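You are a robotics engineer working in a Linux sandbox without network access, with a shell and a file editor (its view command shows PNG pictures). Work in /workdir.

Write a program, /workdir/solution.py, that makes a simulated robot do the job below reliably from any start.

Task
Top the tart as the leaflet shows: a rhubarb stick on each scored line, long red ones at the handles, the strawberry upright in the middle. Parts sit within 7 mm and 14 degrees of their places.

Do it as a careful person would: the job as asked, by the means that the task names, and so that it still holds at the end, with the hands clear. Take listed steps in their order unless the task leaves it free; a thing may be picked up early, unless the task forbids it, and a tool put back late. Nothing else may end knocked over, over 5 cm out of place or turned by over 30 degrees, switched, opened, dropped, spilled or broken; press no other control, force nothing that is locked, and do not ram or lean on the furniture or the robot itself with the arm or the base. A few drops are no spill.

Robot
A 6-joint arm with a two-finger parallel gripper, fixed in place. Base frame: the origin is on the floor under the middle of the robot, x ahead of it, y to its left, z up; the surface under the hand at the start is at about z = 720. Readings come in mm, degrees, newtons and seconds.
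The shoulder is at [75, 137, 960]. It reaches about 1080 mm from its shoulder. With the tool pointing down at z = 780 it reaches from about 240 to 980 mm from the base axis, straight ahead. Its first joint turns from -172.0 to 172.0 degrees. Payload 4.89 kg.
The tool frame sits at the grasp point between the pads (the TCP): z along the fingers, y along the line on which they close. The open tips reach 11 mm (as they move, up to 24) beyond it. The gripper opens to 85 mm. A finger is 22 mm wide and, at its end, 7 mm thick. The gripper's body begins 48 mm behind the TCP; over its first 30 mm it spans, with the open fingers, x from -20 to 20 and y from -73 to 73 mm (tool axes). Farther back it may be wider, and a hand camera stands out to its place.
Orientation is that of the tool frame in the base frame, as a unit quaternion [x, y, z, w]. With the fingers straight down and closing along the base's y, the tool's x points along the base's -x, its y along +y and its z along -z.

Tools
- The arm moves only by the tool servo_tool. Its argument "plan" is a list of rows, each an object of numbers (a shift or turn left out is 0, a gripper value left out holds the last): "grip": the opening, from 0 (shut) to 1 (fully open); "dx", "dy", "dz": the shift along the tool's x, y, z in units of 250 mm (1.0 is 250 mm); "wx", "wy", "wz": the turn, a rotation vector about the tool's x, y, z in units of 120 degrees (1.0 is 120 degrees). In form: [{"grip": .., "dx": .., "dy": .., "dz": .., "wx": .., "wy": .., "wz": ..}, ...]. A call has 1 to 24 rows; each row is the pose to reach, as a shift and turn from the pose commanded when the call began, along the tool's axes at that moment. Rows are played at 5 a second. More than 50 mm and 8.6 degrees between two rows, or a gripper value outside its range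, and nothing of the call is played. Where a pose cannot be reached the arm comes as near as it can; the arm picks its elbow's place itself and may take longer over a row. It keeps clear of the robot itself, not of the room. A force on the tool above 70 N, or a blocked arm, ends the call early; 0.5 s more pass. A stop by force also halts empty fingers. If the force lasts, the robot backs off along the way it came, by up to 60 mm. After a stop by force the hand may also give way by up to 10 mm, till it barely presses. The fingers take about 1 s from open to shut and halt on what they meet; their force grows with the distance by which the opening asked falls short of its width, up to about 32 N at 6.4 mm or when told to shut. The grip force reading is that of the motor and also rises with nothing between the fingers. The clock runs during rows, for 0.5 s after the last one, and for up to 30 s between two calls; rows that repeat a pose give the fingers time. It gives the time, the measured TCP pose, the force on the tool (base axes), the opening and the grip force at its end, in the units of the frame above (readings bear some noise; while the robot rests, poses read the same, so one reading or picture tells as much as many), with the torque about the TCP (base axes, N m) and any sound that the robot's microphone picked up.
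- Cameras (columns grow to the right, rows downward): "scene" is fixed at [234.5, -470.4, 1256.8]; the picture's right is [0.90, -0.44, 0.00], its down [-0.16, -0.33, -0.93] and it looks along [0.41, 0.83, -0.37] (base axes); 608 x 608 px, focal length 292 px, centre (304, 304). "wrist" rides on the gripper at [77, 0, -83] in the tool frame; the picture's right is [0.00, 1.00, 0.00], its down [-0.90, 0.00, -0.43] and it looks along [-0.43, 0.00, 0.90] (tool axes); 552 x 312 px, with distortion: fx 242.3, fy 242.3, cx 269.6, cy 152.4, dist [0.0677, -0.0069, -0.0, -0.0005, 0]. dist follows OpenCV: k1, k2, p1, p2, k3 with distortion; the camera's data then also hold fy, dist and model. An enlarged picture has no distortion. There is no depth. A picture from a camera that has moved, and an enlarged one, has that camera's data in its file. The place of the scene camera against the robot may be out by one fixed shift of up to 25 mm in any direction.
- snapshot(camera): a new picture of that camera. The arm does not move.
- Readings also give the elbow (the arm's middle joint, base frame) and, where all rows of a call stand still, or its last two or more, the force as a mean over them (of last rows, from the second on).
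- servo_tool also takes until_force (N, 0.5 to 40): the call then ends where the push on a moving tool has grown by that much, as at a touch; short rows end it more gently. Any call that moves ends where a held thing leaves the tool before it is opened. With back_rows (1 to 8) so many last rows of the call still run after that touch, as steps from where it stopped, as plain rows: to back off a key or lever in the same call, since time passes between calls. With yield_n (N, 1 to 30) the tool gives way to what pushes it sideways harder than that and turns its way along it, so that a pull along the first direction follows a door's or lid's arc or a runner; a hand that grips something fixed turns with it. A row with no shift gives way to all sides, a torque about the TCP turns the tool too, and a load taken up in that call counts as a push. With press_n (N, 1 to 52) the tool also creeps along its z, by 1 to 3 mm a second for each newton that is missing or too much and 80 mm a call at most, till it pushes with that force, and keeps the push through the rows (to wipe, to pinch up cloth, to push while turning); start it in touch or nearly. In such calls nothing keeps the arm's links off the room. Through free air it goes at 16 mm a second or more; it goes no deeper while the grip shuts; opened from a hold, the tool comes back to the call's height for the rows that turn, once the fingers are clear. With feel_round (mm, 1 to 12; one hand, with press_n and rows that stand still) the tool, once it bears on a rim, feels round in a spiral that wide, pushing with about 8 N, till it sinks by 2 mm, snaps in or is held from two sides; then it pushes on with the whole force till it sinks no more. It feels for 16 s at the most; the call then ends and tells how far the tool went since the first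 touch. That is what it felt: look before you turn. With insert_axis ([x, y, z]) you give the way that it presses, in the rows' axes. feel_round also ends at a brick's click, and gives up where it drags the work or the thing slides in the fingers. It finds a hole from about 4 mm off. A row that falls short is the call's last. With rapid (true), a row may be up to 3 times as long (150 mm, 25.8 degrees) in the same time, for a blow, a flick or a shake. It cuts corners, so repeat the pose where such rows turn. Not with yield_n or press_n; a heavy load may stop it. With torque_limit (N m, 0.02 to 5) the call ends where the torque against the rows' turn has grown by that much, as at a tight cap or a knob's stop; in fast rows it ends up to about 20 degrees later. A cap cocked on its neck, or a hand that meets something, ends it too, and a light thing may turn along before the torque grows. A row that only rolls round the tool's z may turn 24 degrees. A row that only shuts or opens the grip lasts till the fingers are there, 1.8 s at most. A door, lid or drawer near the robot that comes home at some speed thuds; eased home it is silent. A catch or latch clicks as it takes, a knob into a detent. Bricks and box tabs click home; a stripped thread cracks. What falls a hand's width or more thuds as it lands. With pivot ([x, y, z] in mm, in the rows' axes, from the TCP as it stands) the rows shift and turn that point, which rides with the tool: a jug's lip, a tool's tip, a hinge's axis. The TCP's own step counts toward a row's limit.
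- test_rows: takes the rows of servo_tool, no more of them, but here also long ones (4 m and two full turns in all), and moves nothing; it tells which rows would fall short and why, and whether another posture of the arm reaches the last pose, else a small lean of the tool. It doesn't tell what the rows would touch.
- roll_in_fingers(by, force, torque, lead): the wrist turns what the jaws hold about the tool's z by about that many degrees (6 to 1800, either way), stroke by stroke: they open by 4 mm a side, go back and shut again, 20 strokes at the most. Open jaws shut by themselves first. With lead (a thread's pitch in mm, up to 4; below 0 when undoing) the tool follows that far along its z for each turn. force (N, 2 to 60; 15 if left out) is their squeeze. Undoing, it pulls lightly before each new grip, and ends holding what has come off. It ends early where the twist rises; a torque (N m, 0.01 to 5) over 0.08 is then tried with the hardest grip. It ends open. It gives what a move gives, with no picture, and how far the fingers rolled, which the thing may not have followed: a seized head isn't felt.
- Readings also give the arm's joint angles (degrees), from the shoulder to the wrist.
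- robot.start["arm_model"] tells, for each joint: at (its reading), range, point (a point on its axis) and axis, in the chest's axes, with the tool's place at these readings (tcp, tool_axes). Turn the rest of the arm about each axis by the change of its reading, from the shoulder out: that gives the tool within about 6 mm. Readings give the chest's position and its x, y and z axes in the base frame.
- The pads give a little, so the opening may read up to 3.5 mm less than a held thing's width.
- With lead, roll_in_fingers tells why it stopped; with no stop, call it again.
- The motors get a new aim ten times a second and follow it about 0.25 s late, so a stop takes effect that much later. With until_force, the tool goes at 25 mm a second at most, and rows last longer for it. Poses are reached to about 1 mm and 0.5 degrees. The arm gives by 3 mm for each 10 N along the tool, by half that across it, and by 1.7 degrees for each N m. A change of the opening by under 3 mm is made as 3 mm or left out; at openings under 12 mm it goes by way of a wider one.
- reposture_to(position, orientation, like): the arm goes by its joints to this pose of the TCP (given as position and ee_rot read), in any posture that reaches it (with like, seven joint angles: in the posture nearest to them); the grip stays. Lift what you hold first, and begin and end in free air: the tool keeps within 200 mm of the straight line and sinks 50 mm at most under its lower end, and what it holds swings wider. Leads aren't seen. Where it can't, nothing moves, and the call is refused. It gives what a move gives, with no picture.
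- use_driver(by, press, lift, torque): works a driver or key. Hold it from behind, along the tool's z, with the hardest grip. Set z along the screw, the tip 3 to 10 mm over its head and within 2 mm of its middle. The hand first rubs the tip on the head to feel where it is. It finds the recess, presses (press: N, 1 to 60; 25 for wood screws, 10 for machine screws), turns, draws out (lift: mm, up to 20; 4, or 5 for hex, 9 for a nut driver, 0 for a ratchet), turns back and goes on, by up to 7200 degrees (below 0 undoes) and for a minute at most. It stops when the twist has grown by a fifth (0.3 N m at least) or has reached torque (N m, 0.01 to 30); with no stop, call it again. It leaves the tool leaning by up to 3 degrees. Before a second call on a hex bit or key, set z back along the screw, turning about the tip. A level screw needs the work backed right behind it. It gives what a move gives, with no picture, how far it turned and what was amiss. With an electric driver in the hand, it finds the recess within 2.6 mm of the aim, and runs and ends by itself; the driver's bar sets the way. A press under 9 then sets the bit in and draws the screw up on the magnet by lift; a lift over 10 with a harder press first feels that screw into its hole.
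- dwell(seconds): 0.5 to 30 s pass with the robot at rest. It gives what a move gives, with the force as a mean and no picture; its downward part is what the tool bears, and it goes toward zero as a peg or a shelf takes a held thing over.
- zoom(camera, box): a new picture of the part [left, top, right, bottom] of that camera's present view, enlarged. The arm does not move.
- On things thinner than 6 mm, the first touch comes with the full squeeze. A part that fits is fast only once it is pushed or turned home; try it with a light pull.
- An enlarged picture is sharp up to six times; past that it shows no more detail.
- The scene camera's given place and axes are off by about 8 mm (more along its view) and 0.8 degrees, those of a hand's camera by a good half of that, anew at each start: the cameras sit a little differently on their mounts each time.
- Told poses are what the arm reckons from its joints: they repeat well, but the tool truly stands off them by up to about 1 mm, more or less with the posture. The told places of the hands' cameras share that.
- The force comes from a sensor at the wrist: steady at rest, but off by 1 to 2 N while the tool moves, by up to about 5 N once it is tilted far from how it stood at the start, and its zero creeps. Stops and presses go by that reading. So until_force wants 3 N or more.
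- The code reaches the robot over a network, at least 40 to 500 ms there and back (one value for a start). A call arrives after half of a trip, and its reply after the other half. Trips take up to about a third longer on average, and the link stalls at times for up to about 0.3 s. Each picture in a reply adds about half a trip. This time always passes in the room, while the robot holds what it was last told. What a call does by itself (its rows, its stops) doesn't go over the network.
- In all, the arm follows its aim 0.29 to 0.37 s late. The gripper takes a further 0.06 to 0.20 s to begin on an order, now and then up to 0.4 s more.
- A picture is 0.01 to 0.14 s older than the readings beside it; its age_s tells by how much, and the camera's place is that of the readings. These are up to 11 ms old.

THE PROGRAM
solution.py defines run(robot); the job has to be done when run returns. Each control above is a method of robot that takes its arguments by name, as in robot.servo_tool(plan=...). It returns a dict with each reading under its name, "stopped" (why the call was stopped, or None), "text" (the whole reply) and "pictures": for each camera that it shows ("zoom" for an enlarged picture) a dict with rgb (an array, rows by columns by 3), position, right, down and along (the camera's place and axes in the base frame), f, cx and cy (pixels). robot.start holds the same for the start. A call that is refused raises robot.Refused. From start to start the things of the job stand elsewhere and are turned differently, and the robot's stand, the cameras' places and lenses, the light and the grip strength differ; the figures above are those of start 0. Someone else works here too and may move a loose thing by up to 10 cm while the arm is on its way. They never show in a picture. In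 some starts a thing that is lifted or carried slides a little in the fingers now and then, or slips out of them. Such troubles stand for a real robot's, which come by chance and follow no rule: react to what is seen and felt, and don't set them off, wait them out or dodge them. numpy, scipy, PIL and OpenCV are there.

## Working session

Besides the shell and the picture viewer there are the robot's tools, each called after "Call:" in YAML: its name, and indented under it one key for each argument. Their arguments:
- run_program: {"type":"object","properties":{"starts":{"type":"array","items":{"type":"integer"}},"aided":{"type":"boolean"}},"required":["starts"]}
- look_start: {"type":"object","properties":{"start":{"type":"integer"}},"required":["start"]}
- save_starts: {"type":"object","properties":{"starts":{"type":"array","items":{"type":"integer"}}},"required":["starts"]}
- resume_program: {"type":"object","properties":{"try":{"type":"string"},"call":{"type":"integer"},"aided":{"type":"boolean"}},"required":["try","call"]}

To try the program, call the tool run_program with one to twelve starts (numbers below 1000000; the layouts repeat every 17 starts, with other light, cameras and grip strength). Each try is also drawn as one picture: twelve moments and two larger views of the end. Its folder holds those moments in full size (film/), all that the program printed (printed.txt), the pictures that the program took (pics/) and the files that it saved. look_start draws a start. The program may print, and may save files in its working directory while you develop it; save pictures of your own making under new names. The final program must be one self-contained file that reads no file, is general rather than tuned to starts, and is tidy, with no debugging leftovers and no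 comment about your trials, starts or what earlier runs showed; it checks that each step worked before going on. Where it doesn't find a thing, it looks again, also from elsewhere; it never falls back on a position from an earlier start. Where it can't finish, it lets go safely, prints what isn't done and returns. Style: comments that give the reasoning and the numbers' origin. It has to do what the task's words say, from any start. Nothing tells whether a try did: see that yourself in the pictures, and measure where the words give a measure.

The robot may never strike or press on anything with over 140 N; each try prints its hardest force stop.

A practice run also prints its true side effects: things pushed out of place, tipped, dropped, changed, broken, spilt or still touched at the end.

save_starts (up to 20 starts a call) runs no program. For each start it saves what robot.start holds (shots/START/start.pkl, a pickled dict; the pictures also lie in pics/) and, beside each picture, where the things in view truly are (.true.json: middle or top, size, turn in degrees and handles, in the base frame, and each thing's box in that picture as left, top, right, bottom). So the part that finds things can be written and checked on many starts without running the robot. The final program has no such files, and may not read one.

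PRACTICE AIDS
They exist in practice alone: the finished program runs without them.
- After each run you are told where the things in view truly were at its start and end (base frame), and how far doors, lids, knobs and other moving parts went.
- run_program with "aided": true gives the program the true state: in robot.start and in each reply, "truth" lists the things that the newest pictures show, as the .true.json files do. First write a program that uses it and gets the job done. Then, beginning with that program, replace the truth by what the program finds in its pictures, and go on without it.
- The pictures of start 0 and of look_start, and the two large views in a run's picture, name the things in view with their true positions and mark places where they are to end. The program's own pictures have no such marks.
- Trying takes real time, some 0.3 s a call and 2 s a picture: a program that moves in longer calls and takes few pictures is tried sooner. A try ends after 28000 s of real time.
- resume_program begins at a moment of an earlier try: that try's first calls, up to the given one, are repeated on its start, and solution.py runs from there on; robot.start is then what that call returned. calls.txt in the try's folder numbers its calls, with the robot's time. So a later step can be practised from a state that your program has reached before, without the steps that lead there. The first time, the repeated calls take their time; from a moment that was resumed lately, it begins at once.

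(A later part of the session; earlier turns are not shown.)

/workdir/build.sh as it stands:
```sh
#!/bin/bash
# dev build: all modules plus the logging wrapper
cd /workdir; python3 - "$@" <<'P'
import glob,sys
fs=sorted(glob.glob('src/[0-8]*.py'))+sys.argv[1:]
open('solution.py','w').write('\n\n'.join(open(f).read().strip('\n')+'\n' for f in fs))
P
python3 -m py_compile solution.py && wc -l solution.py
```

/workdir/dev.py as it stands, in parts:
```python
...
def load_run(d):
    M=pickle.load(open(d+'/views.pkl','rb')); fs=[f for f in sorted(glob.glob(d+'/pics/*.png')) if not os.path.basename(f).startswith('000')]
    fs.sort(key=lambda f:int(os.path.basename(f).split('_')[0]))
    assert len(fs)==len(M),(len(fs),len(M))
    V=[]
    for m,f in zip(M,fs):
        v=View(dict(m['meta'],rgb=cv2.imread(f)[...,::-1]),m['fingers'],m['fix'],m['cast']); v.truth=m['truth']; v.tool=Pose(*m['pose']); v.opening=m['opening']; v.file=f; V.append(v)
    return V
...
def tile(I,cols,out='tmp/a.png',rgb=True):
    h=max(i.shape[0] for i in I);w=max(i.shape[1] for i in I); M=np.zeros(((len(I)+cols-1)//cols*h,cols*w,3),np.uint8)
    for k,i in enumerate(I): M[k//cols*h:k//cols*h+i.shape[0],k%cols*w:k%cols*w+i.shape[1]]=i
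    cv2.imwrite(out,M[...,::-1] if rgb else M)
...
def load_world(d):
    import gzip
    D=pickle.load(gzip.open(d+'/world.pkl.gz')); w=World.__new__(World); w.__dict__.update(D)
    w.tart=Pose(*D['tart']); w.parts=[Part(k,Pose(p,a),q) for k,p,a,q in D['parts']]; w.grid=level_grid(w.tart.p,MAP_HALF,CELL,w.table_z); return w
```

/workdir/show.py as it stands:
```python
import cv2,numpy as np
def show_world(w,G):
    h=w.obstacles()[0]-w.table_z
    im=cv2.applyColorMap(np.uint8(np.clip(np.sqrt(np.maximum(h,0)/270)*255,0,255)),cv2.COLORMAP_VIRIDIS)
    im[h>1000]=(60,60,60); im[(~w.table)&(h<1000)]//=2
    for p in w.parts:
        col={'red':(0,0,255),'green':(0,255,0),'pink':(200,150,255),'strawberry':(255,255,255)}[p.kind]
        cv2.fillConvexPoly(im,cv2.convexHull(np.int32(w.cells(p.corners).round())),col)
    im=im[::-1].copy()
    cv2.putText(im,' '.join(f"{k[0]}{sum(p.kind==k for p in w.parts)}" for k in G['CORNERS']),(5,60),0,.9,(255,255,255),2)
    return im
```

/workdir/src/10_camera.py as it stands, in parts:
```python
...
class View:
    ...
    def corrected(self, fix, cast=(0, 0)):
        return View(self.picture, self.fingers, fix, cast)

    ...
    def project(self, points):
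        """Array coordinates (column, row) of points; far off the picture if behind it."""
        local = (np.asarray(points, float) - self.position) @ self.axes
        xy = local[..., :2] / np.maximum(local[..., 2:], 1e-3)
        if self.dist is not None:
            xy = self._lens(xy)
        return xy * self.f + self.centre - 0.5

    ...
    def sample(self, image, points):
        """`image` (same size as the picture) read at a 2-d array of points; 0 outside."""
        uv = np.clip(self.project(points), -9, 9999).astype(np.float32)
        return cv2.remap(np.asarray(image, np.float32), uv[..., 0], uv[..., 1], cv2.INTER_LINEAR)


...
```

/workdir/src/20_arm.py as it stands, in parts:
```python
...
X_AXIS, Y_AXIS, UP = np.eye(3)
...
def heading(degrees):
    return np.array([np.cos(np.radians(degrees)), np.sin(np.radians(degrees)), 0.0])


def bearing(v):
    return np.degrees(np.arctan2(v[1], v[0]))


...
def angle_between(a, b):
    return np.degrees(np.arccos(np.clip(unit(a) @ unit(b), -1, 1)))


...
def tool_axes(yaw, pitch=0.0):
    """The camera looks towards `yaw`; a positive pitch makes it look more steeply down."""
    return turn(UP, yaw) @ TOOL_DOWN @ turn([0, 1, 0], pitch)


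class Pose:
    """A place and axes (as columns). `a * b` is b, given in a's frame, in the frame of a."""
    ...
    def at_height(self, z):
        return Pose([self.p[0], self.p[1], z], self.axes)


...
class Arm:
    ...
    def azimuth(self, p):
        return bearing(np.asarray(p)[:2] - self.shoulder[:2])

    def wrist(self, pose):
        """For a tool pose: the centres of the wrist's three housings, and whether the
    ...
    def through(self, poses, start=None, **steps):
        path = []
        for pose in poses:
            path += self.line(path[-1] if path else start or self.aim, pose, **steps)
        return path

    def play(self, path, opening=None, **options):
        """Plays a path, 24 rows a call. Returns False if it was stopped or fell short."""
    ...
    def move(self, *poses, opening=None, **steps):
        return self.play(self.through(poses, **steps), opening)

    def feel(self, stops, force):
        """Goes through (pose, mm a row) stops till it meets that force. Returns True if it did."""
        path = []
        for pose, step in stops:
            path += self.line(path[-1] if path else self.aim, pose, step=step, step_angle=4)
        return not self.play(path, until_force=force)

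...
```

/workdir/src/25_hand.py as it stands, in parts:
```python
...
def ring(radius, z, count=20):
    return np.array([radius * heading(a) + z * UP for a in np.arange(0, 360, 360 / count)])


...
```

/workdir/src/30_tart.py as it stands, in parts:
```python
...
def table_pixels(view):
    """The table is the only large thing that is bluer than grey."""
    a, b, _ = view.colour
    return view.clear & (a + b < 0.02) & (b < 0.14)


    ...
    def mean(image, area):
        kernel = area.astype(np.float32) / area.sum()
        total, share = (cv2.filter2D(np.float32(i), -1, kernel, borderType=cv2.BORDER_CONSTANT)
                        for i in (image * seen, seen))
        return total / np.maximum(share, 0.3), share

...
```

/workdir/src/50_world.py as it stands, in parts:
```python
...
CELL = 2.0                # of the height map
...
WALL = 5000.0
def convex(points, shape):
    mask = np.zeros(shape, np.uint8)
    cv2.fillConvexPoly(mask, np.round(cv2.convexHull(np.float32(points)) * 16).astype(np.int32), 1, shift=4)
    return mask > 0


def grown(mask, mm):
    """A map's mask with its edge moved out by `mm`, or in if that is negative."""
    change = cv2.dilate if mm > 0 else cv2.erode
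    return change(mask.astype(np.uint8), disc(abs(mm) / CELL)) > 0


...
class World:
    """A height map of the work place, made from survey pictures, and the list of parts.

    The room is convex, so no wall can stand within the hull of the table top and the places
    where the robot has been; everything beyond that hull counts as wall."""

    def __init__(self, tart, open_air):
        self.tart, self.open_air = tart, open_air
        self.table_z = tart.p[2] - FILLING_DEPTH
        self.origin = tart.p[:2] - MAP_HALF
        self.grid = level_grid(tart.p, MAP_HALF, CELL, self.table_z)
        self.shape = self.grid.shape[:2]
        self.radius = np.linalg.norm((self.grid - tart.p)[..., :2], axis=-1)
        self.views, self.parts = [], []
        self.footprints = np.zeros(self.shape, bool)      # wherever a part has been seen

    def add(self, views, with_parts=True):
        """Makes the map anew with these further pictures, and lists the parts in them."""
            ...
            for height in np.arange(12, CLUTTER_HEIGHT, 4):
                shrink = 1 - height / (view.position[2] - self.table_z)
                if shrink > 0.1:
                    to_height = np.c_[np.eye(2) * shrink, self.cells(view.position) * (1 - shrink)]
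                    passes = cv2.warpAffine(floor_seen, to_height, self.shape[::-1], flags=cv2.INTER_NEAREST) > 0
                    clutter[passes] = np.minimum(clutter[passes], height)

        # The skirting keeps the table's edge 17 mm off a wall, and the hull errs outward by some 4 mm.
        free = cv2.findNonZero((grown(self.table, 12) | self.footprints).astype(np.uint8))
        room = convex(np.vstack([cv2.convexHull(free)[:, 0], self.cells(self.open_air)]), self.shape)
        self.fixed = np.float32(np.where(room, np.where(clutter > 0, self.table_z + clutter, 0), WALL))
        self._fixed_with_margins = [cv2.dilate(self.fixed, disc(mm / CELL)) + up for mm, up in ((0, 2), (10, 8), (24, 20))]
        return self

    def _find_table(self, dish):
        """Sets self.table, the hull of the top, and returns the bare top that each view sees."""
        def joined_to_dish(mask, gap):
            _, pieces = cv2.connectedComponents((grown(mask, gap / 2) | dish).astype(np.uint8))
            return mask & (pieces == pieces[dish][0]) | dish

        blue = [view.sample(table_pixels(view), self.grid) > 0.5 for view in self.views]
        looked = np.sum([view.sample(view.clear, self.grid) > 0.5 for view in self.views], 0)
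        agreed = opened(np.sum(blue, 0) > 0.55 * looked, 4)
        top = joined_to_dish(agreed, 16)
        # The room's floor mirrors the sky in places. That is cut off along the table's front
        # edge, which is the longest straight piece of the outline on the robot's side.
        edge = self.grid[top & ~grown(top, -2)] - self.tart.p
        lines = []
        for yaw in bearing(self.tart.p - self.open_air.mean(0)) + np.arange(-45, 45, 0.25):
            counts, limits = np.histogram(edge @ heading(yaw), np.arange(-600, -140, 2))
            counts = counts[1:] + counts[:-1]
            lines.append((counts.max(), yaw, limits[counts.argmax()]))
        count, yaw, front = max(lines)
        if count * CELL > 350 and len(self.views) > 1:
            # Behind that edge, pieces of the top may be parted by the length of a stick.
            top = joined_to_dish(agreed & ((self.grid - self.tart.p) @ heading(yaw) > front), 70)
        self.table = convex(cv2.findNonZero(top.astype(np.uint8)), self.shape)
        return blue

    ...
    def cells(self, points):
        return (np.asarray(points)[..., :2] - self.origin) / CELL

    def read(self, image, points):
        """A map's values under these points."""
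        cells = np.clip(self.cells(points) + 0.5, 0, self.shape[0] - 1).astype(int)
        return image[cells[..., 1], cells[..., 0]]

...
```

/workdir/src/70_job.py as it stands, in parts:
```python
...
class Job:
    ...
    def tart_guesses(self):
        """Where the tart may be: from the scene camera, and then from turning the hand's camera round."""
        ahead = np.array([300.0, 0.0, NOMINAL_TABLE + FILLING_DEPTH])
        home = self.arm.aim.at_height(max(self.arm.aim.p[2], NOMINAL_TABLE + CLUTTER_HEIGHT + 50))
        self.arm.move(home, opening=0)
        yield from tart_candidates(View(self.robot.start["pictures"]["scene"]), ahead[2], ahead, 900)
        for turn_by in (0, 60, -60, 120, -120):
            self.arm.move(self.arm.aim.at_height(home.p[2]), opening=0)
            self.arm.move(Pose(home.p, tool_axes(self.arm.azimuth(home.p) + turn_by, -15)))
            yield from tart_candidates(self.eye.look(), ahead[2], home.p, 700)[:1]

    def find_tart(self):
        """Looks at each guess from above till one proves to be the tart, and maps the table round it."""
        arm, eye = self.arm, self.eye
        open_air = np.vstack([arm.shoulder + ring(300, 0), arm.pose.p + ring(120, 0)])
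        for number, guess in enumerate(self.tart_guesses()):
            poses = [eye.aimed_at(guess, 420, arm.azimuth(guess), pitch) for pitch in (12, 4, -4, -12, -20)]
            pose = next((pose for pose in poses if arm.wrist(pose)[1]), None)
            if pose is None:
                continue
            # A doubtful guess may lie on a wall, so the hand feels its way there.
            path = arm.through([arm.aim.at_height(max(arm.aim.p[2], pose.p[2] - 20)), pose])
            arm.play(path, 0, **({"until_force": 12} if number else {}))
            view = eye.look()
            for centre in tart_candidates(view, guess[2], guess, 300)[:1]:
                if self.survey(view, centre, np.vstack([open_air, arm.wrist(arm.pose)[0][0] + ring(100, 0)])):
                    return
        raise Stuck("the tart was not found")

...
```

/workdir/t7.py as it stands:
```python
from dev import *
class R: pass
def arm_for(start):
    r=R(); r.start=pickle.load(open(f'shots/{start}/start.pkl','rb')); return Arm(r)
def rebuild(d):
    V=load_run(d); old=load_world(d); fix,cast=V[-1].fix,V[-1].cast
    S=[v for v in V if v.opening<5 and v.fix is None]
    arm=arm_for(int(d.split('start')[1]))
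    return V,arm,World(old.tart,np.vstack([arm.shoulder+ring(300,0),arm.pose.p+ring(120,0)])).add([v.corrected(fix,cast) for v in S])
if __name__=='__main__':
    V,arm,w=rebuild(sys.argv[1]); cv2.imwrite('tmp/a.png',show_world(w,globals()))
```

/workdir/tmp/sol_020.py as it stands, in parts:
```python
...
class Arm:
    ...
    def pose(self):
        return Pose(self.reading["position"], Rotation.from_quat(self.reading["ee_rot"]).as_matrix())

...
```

```bash
cd /workdir && python3 - <<'E'
from dev import *
V=load_run('runs/029_start28')
I=[V[i].rgb for i in (1,2,3,103)]
f=cv2.imread('runs/029_start28/film/10_731s.png')[...,::-1]
print(f.shape)
tile(I+[V[97].rgb,V[107].rgb],2)
E
ls runs/029_start28/pics | head -5
```

```text
(400, 640, 3)
000_scene.json
000_scene.png
000_wrist.json
000_wrist.png
004_wrist.json
```

View /workdir/tmp/a.png

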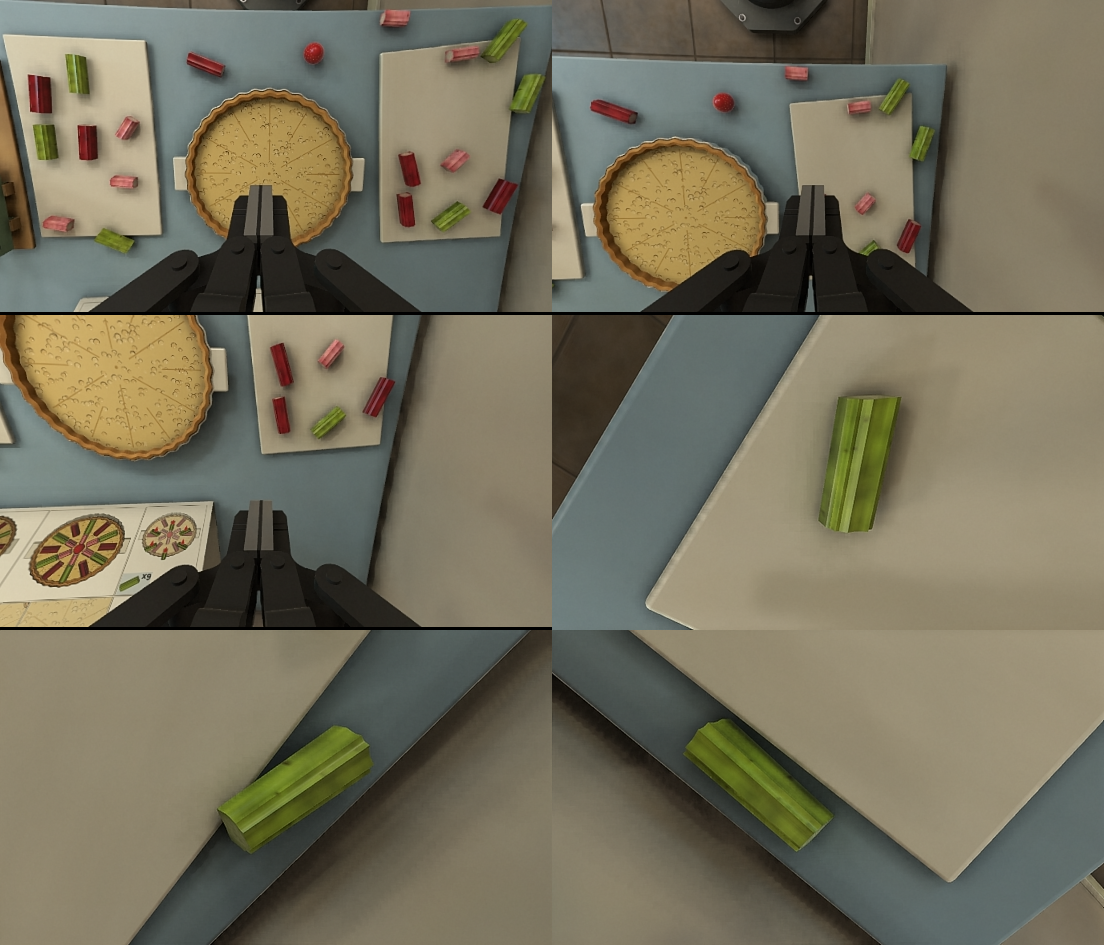

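View /workdir/runs/029_start28/film/10_731s.png

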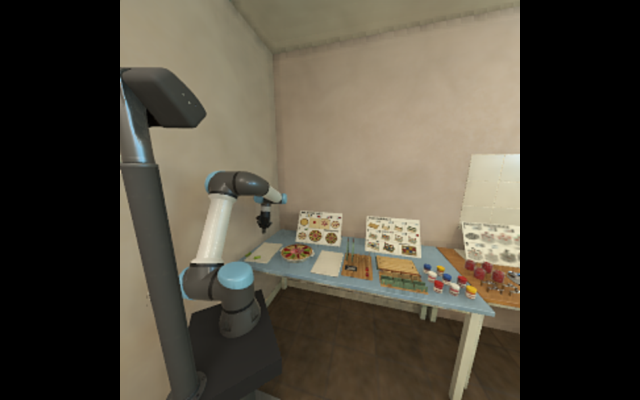

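```bash
cd /workdir && cat > t14.py <<'E'
from t7 import *
V,arm,w=rebuild('runs/029_start28')
n=heading(135)
I=[]
for i in (97,107,2,3):
    v=V[i].corrected(V[-1].fix,V[-1].cast); im=v.rgb.copy()
    for m,c in ((w.table,(255,255,0)),(w.fixed<WALL,(255,0,0))):
        e=w.grid[m&~grown(m,-2)]
        uv=np.round(v.project(e)).astype(int); ok=(uv>=0).all(1)&(uv<[v.width,v.height]).all(1)
        for u in uv[ok]: cv2.circle(im,tuple(u),1,c,-1)
    I.append(im)
    tp=w.grid[v.sample(table_pixels(v),w.grid)>0.5]; tp=tp[np.linalg.norm(tp[:,:2]-[155,655],axis=1)<60]
    print(i,(tp@n).max() if len(tp) else None)
for m in (w.table,w.fixed<WALL):
    tp=w.grid[m]; tp=tp[np.linalg.norm(tp[:,:2]-[155,655],axis=1)<100]; print((tp@n).max())
tile(I,2)
E
python3 t14.py
```

```text
97 381.97238402678965
107 381.97238402678965
2 381.97238402678965
3 379.1439569020435
381.9723840267897
425.8130044603556
```

View /workdir/tmp/a.png

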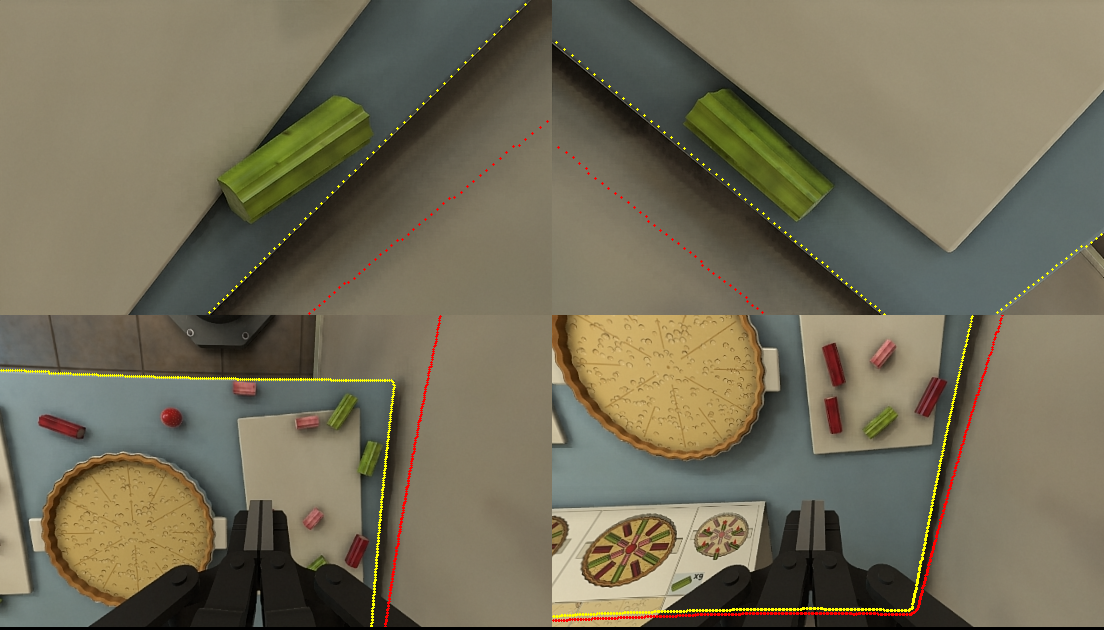

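```bash
cd /workdir && cat > t15.py <<'E'
from dev import *
seen=set()
for d in sorted(glob.glob('runs/02[4-9]_*')):
    if not os.path.exists(d+'/world.pkl.gz'): continue
    s=int(d.split('start')[1])
    w=load_world(d)
    x=w.tart.axes[:,0]; across=np.cross(x,UP); across*=np.sign(across@w.tart.p); f=round(bearing(across)/45)*45
    left=heading(f+90)
    T=w.grid[w.table]; near=T[np.abs((T-w.tart.p)@heading(f)+100)<60]
    edge=(near@left).max()
    o=w.open_air
    print(d,s%17,f,'edge from tart',round(edge-w.tart.p@left),'beyond edge: shoulder ring',round((o[:20]@left).max()-edge),'start ring',round((o[20:40]@left).max()-edge),'wrist',round((o[40:]@left).max()-edge), 'shoulder to front', round((T@heading(f)).min()-o[:20].mean(0)@heading(f)))
E
python3 t15.py
```

```text
runs/024_start17 0 45 edge from tart 393 beyond edge: shoulder ring -80 start ring -124 wrist -294 shoulder to front 414
runs/024_start18 1 45 edge from tart 393 beyond edge: shoulder ring -130 start ring 0 wrist -321 shoulder to front 462
runs/024_start19 2 45 edge from tart 393 beyond edge: shoulder ring -79 start ring -539 wrist -283 shoulder to front 413
runs/024_start32 15 -45 edge from tart 393 beyond edge: shoulder ring -95 start ring -627 wrist -299 shoulder to front 411
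runs/025_start20 3 45 edge from tart 393 beyond edge: shoulder ring -129 start ring -161 wrist -280 shoulder to front 461
runs/025_start21 4 45 edge from tart 392 beyond edge: shoulder ring -178 start ring -543 wrist -257 shoulder to front 512
runs/025_start22 5 0 edge from tart 394 beyond edge: shoulder ring 16 start ring -117 wrist -309 shoulder to front 443
runs/025_start23 6 45 edge from tart 393 beyond edge: shoulder ring -79 start ring -632 wrist -286 shoulder to front 412
runs/025_start24 7 45 edge from tart 393 beyond edge: shoulder ring -30 start ring -106 wrist -291 shoulder to front 412
runs/025_start25 8 45 edge from tart 393 beyond edge: shoulder ring -179 start ring -369 wrist -245 shoulder to front 461
runs/026_start24 7 45 edge from tart 393 beyond edge: shoulder ring -30 start ring -106 wrist -290 shoulder to front 411
runs/026_start26 9 45 edge from tart 393 beyond edge: shoulder ring -229 start ring 41 wrist -261 shoulder to front 412
runs/026_start27 10 45 edge from tart 393 beyond edge: shoulder ring -79 start ring -534 wrist -268 shoulder to front 461
runs/026_start29 12 45 edge from tart 395 beyond edge: shoulder ring -81 start ring -144 wrist -283 shoulder to front 410
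runs/026_start31 14 90 edge from tart 292 beyond edge: shoulder ring 372 start ring -307 wrist -242 shoulder to front 104
runs/026_start33 16 45 edge from tart 393 beyond edge: shoulder ring -128 start ring -122 wrist -282 shoulder to front 411
runs/028_start41 7 45 edge from tart 395 beyond edge: shoulder ring -31 start ring -305 wrist -300 shoulder to front 412
runs/029_start28 11 45 edge from tart 392 beyond edge: shoulder ring -128 start ring 49 wrist -267 shoulder to front 413
runs/029_start30 13 45 edge from tart 393 beyond edge: shoulder ring -229 start ring -25 wrist -271 shoulder to front 459
runs/029_start44 10 45 edge from tart 393 beyond edge: shoulder ring -78 start ring -343 wrist -280 shoulder to front 463
runs/029_start48 14 45 edge from tart 393 beyond edge: shoulder ring -180 start ring 6 wrist -296 shoulder to front 363
runs/029_start50 16 45 edge from tart 392 beyond edge: shoulder ring -127 start ring -145 wrist -209 shoulder to front 411
runs/029_start54 3 45 edge from tart 392 beyond edge: shoulder ring -128 start ring -518 wrist -283 shoulder to front 460
```

```bash
cd /workdir && python3 - <<'E'
from t7 import *
for s in range(34):
    a=arm_for(s); print(s,a.pose.p,a.shoulder.round(0),'yaw',round(bearing(-a.pose.axes[:,0])),'az',round(a.azimuth(a.pose.p)),'lean',round(angle_between(a.pose.axes[:,2],-UP)), a.reading['joint angles'])
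E
```

```text
0 [ 581.2   78.1 1056.5] [ 60.   0. 960.] yaw 0 az 9 lean 0 [-6.2, 3.7, 0.0, 98.9, 102.6, 90.0, -6.2]
1 [ 437.   282.5 1037.8] [ 60.  -0. 960.] yaw 0 az 37 lean 0 [20.3, -3.5, 0.0, 109.0, 105.4, 90.0, 20.3]
2 [ 193.8  543.1 1025.8] [ 60.  -0. 960.] yaw 0 az 76 lean 0 [62.3, 9.1, 0.0, 97.4, 106.6, 90.0, 62.3]
3 [ 96.8 482.5 968.9] [ 60.  -0. 960.] yaw 0 az 86 lean 0 [69.6, 1.9, 0.0, 114.4, 116.3, 90.1, 69.7]
4 [525.  196.  999.9] [ 60.   0. 960.] yaw 0 az 23 lean 0 [7.5, 2.9, 0.0, 108.4, 111.3, 90.1, 7.5]
5 [ 481.  -111.8 1068.8] [ 60.   0. 960.] yaw 0 az -15 lean 0 [-32.8, -9.7, 0.0, 109.7, 100.1, 90.0, -32.8]
6 [205.4 585.2 981. ] [ 60.   0. 960.] yaw 0 az 76 lean 0 [63.2, 16.8, 0.0, 94.7, 111.5, 90.0, 63.2]
7 [ 282.1  483.3 1042.8] [ 60.   0. 960.] yaw 0 az 65 lean 0 [50.7, 4.8, 0.0, 99.7, 104.5, 90.0, 50.7]
8 [ 555.9  273.4 1037.1] [ 60.  -0. 960.] yaw 0 az 29 lean 0 [15.2, 9.7, 0.0, 95.1, 104.7, 90.1, 15.2]
9 [   2.6  456.3 1011.2] [ 60.  -0. 960.] yaw 0 az 97 lean 0 [80.2, -4.0, 0.0, 113.5, 109.6, 90.0, 80.2]
10 [ 45.3 385.  941.7] [ 60.  -0. 960.] yaw 0 az 92 lean 0 [71.8, -10.8, 0.0, 130.4, 119.5, 90.0, 72.0]
11 [   9.8  432.5 1001.1] [ 60.   0. 960.] yaw 0 az 97 lean 0 [78.7, -7.1, 0.0, 117.8, 110.7, 90.0, 78.7]
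12 [526.7 191.5 966.2] [ 60.   0. 960.] yaw 0 az 22 lean 0 [6.9, 4.8, 0.0, 111.7, 116.5, 89.9, 6.8]
13 [ -59.7  449.2 1020.3] [ 60.   0. 960.] yaw 0 az 105 lean 0 [88.2, -3.6, 0.0, 111.8, 108.1, 90.1, 88.1]
14 [274.2 569.8 992.5] [ 60.  -0. 960.] yaw 0 az 69 lean 0 [56.7, 17.1, 0.0, 92.6, 109.6, 90.0, 56.6]
15 [ 488.4 -347.7  989.1] [ 60.   0. 960.] yaw 0 az -39 lean 0 [-53.1, 9.8, 0.0, 102.4, 112.2, 90.0, -53.1]
16 [ 130.3  478.2 1049.6] [ 60.   0. 960.] yaw 0 az 82 lean 0 [65.5, -2.2, 0.0, 105.9, 103.7, 89.9, 65.5]
17 [272.6 400.9 964.9] [ 60.   0. 960.] yaw 0 az 62 lean 0 [44.8, -2.1, 0.0, 119.1, 116.9, 90.0, 44.8]
18 [190.7 564.6 965.5] [ 60.   0. 960.] yaw 0 az 77 lean 0 [63.6, 14.6, 0.0, 100.0, 114.7, 90.0, 63.5]
19 [ 519.8   61.4 1068.2] [ 60.  -0. 960.] yaw 0 az 8 lean 0 [-9.2, -5.5, 0.0, 106.2, 100.6, 90.0, -9.2]
20 [273.8 419.5 963.5] [ 60.   0. 960.] yaw 0 az 63 lean 0 [46.4, 0.4, 0.0, 116.8, 117.2, 90.0, 46.4]
21 [ 524.2  199.  1024.2] [ 60.  -0. 960.] yaw 0 az 23 lean 0 [7.8, 1.8, 0.0, 105.8, 107.6, 90.0, 7.8]
22 [527.3  46.7 971.6] [ 60.  -0. 960.] yaw 0 az 6 lean 0 [-10.9, -0.3, 0.0, 116.2, 115.8, 90.0, -10.9]
23 [ 645.9   55.7 1067.8] [ 60.   0. 960.] yaw 0 az 5 lean 0 [-7.7, 11.8, 0.0, 88.0, 99.7, 90.0, -7.8]
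24 [ 396.2  481.2 1015.9] [ 60.   0. 960.] yaw 0 az 55 lean 0 [41.8, 13.2, 0.0, 94.0, 107.1, 89.9, 41.7]
25 [ 399.6  323.  1057.5] [ 60.  -0. 960.] yaw 0 az 44 lean 0 [26.9, -4.5, 0.0, 106.9, 102.3, 90.0, 26.9]
26 [ -10.4  562.1 1004.7] [ 60.  -0. 960.] yaw 0 az 97 lean 0 [83.4, 10.9, 0.0, 98.5, 109.5, 90.0, 83.4]
27 [581.8 129.6 969.2] [ 60.   0. 960.] yaw 0 az 14 lean 0 [-0.5, 9.1, 0.0, 106.4, 115.4, 90.0, -0.4]
28 [  51.7  493.8 1071.1] [ 60.  -0. 960.] yaw 0 az 91 lean 0 [75.2, -1.3, 0.0, 101.9, 100.5, 90.0, 75.2]
29 [ 366.5  469.  1047.8] [ 60.   0. 960.] yaw 0 az 57 lean 0 [43.1, 8.6, 0.0, 94.7, 103.2, 90.3, 42.7]
30 [   1.3  481.  1069.6] [ 60.   0. 960.] yaw 0 az 97 lean 0 [80.9, -2.6, 0.0, 103.4, 100.7, 90.0, 80.9]
31 [ 560.   275.9 1047.6] [ 60.   0. 960.] yaw 0 az 29 lean 0 [15.3, 9.9, 0.0, 93.3, 103.2, 90.0, 15.5]
32 [ 173.4 -614.8 1049.6] [ 60.   0. 960.] yaw 0 az -80 lean 0 [-91.9, 17.2, 0.0, 83.7, 100.9, 90.0, -91.9]
33 [ 233.6  433.9 1026.9] [ 60.   0. 960.] yaw 0 az 68 lean 0 [51.5, -3.6, 0.0, 110.7, 107.0, 90.0, 51.5]
```

```bash
cd /workdir && python3 - <<'E'
def sub(p,old,new):
    s=open(p).read(); assert s.count(old)==1,(p,old); open(p,'w').write(s.replace(old,new))
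p='src/50_world.py'
sub(p,'''    The room is convex, so no wall can stand within the hull of the table top and the places
    where the robot has been; everything beyond that hull counts as wall."""''',
'''    The room is a box and the table stands square to it. So no wall can stand within the hull
    of the table top, a strip before it, and the `open_air` where the robot is or has been;
    everything beyond that hull counts as wall."""''')
sub(p,'''        free = cv2.findNonZero((grown(self.table, 12) | self.footprints).astype(np.uint8))
        room = convex(np.vstack([cv2.convexHull(free)[:, 0], self.cells(self.open_air)]), self.shape)
''','''        free = cv2.convexHull(cv2.findNonZero((grown(self.table, 12) | self.footprints).astype(np.uint8)))[:, 0]
        room = convex(np.vstack([free, free + self.strip / CELL, self.cells(self.open_air)]), self.shape)
''')
sub(p,'''        self.footprints = np.zeros(self.shape, bool)      # wherever a part has been seen
''','''        self.footprints = np.zeros(self.shape, bool)      # wherever a part has been seen
        self.strip = np.zeros(2)                          # from the table's front edge towards the robot
''')
sub(p,'''heading(yaw) > front), 70)
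''','''heading(yaw) > front), 70)
            self.strip = -150 * heading(yaw)[:2]          # as far as a leaning hand overhangs
''')
p='src/70_job.py'
sub(p,'''        open_air = np.vstack([arm.shoulder + ring(300, 0), arm.pose.p + ring(120, 0)])
        for number, guess in enumerate(self.tart_guesses()):
''','''        open_air = np.vstack([arm.shoulder + ring(200, 0), arm.pose.p])       # the shoulder sweeps that ring
        for guess in self.tart_guesses():
''')
sub(p,'''            # A doubtful guess may lie on a wall, so the hand feels its way there.
            path = arm.through([arm.aim.at_height(max(arm.aim.p[2], pose.p[2] - 20)), pose])
            arm.play(path, 0, **({"until_force": 12} if number else {}))
''','''            # Nothing is mapped yet and a wrong guess may lie on a wall, so the hand feels its way there.
            arm.feel([(arm.aim.at_height(max(arm.aim.p[2], pose.p[2] - 20)), 40), (pose, 40)], 12)
''')
sub(p,'''            self.arm.move(self.arm.aim.at_height(home.p[2]), opening=0)
            self.arm.move(Pose(home.p, tool_axes(self.arm.azimuth(home.p) + turn_by, -15)))
''','''            self.arm.move(self.arm.aim.at_height(home.p[2]), opening=0)
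            self.arm.feel([(Pose(home.p, tool_axes(self.arm.azimuth(home.p) + turn_by, -15)), 40)], 12)
''')
sub(p,'''np.vstack([open_air, arm.wrist(arm.pose)[0][0] + ring(100, 0)])''','''np.vstack([open_air, arm.wrist(arm.pose)[0][0] + ring(100, 0)])''')
sub('t7.py','arm.shoulder+ring(300,0),arm.pose.p+ring(120,0)','arm.shoulder+ring(200,0),arm.pose.p')
E
cat > t16.py <<'E'
from t7 import *
I=[]
for d in ['runs/029_start28','runs/025_start22','runs/026_start31','runs/026_start26','runs/024_start32','runs/025_start25']:
    V,arm,w=rebuild(d); print(d,bearing(-w.strip)); I.append(cv2.resize(show_world(w,globals()),None,fx=.6,fy=.6,interpolation=cv2.INTER_AREA))
tile(I,3,rgb=False)
E
python3 t16.py
```

```text
runs/029_start28 44.69129334893949
runs/025_start22 0.05744063852942638
runs/026_start31 44.72779153937243
runs/026_start26 44.9207355152478
runs/024_start32 -45.15335374145168
runs/025_start25 45.00378530951486
```

View /workdir/tmp/a.png

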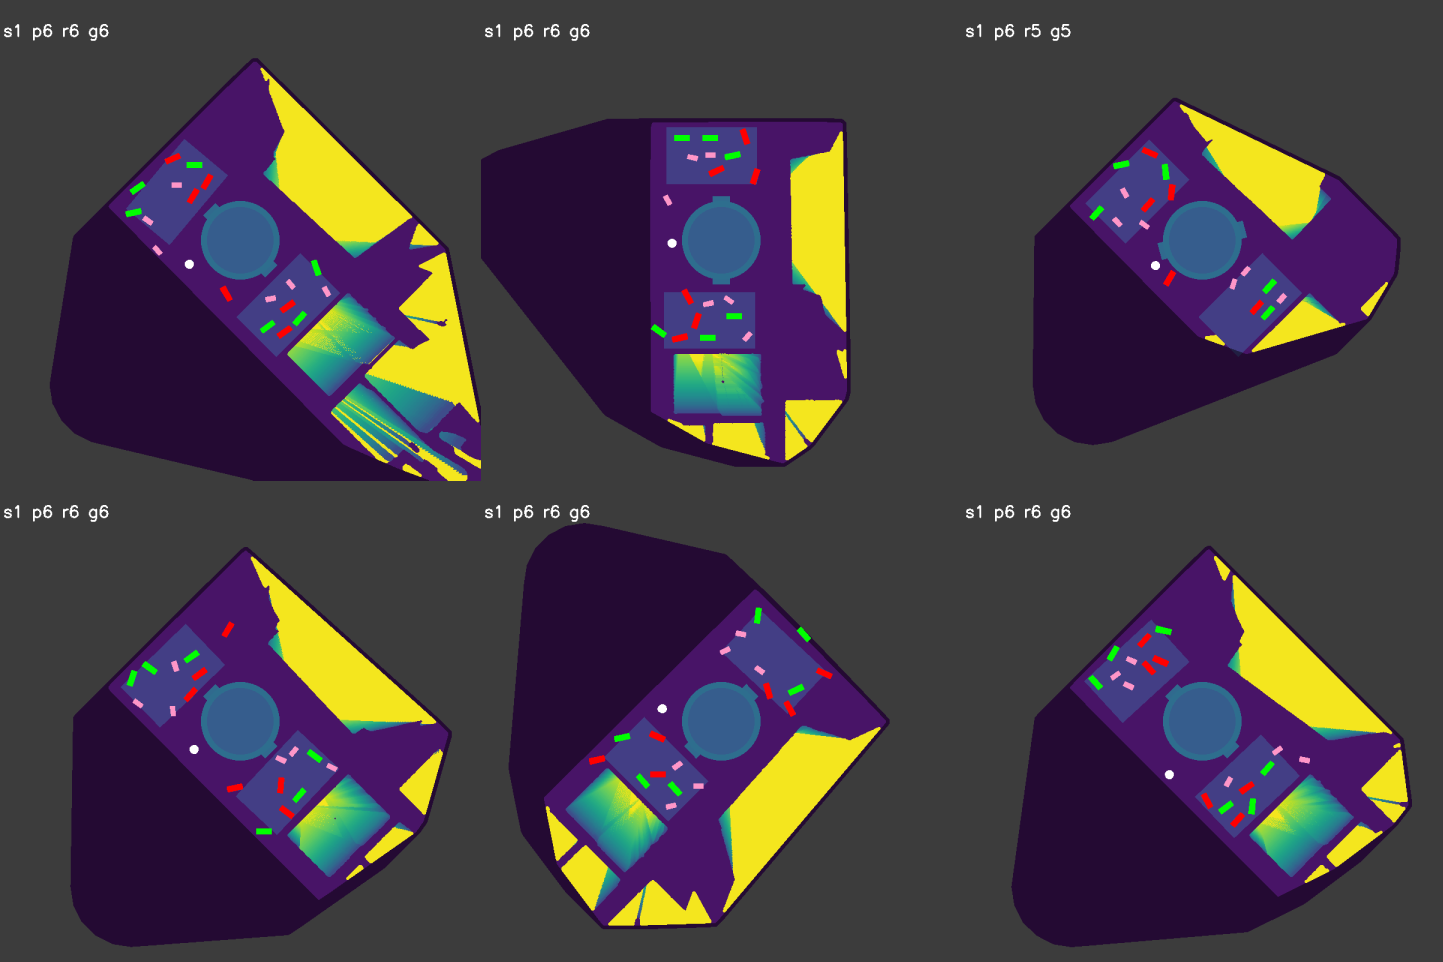

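```bash
cd /workdir && ./build.sh src/90_dev.py
```

```text
1830 solution.py
```

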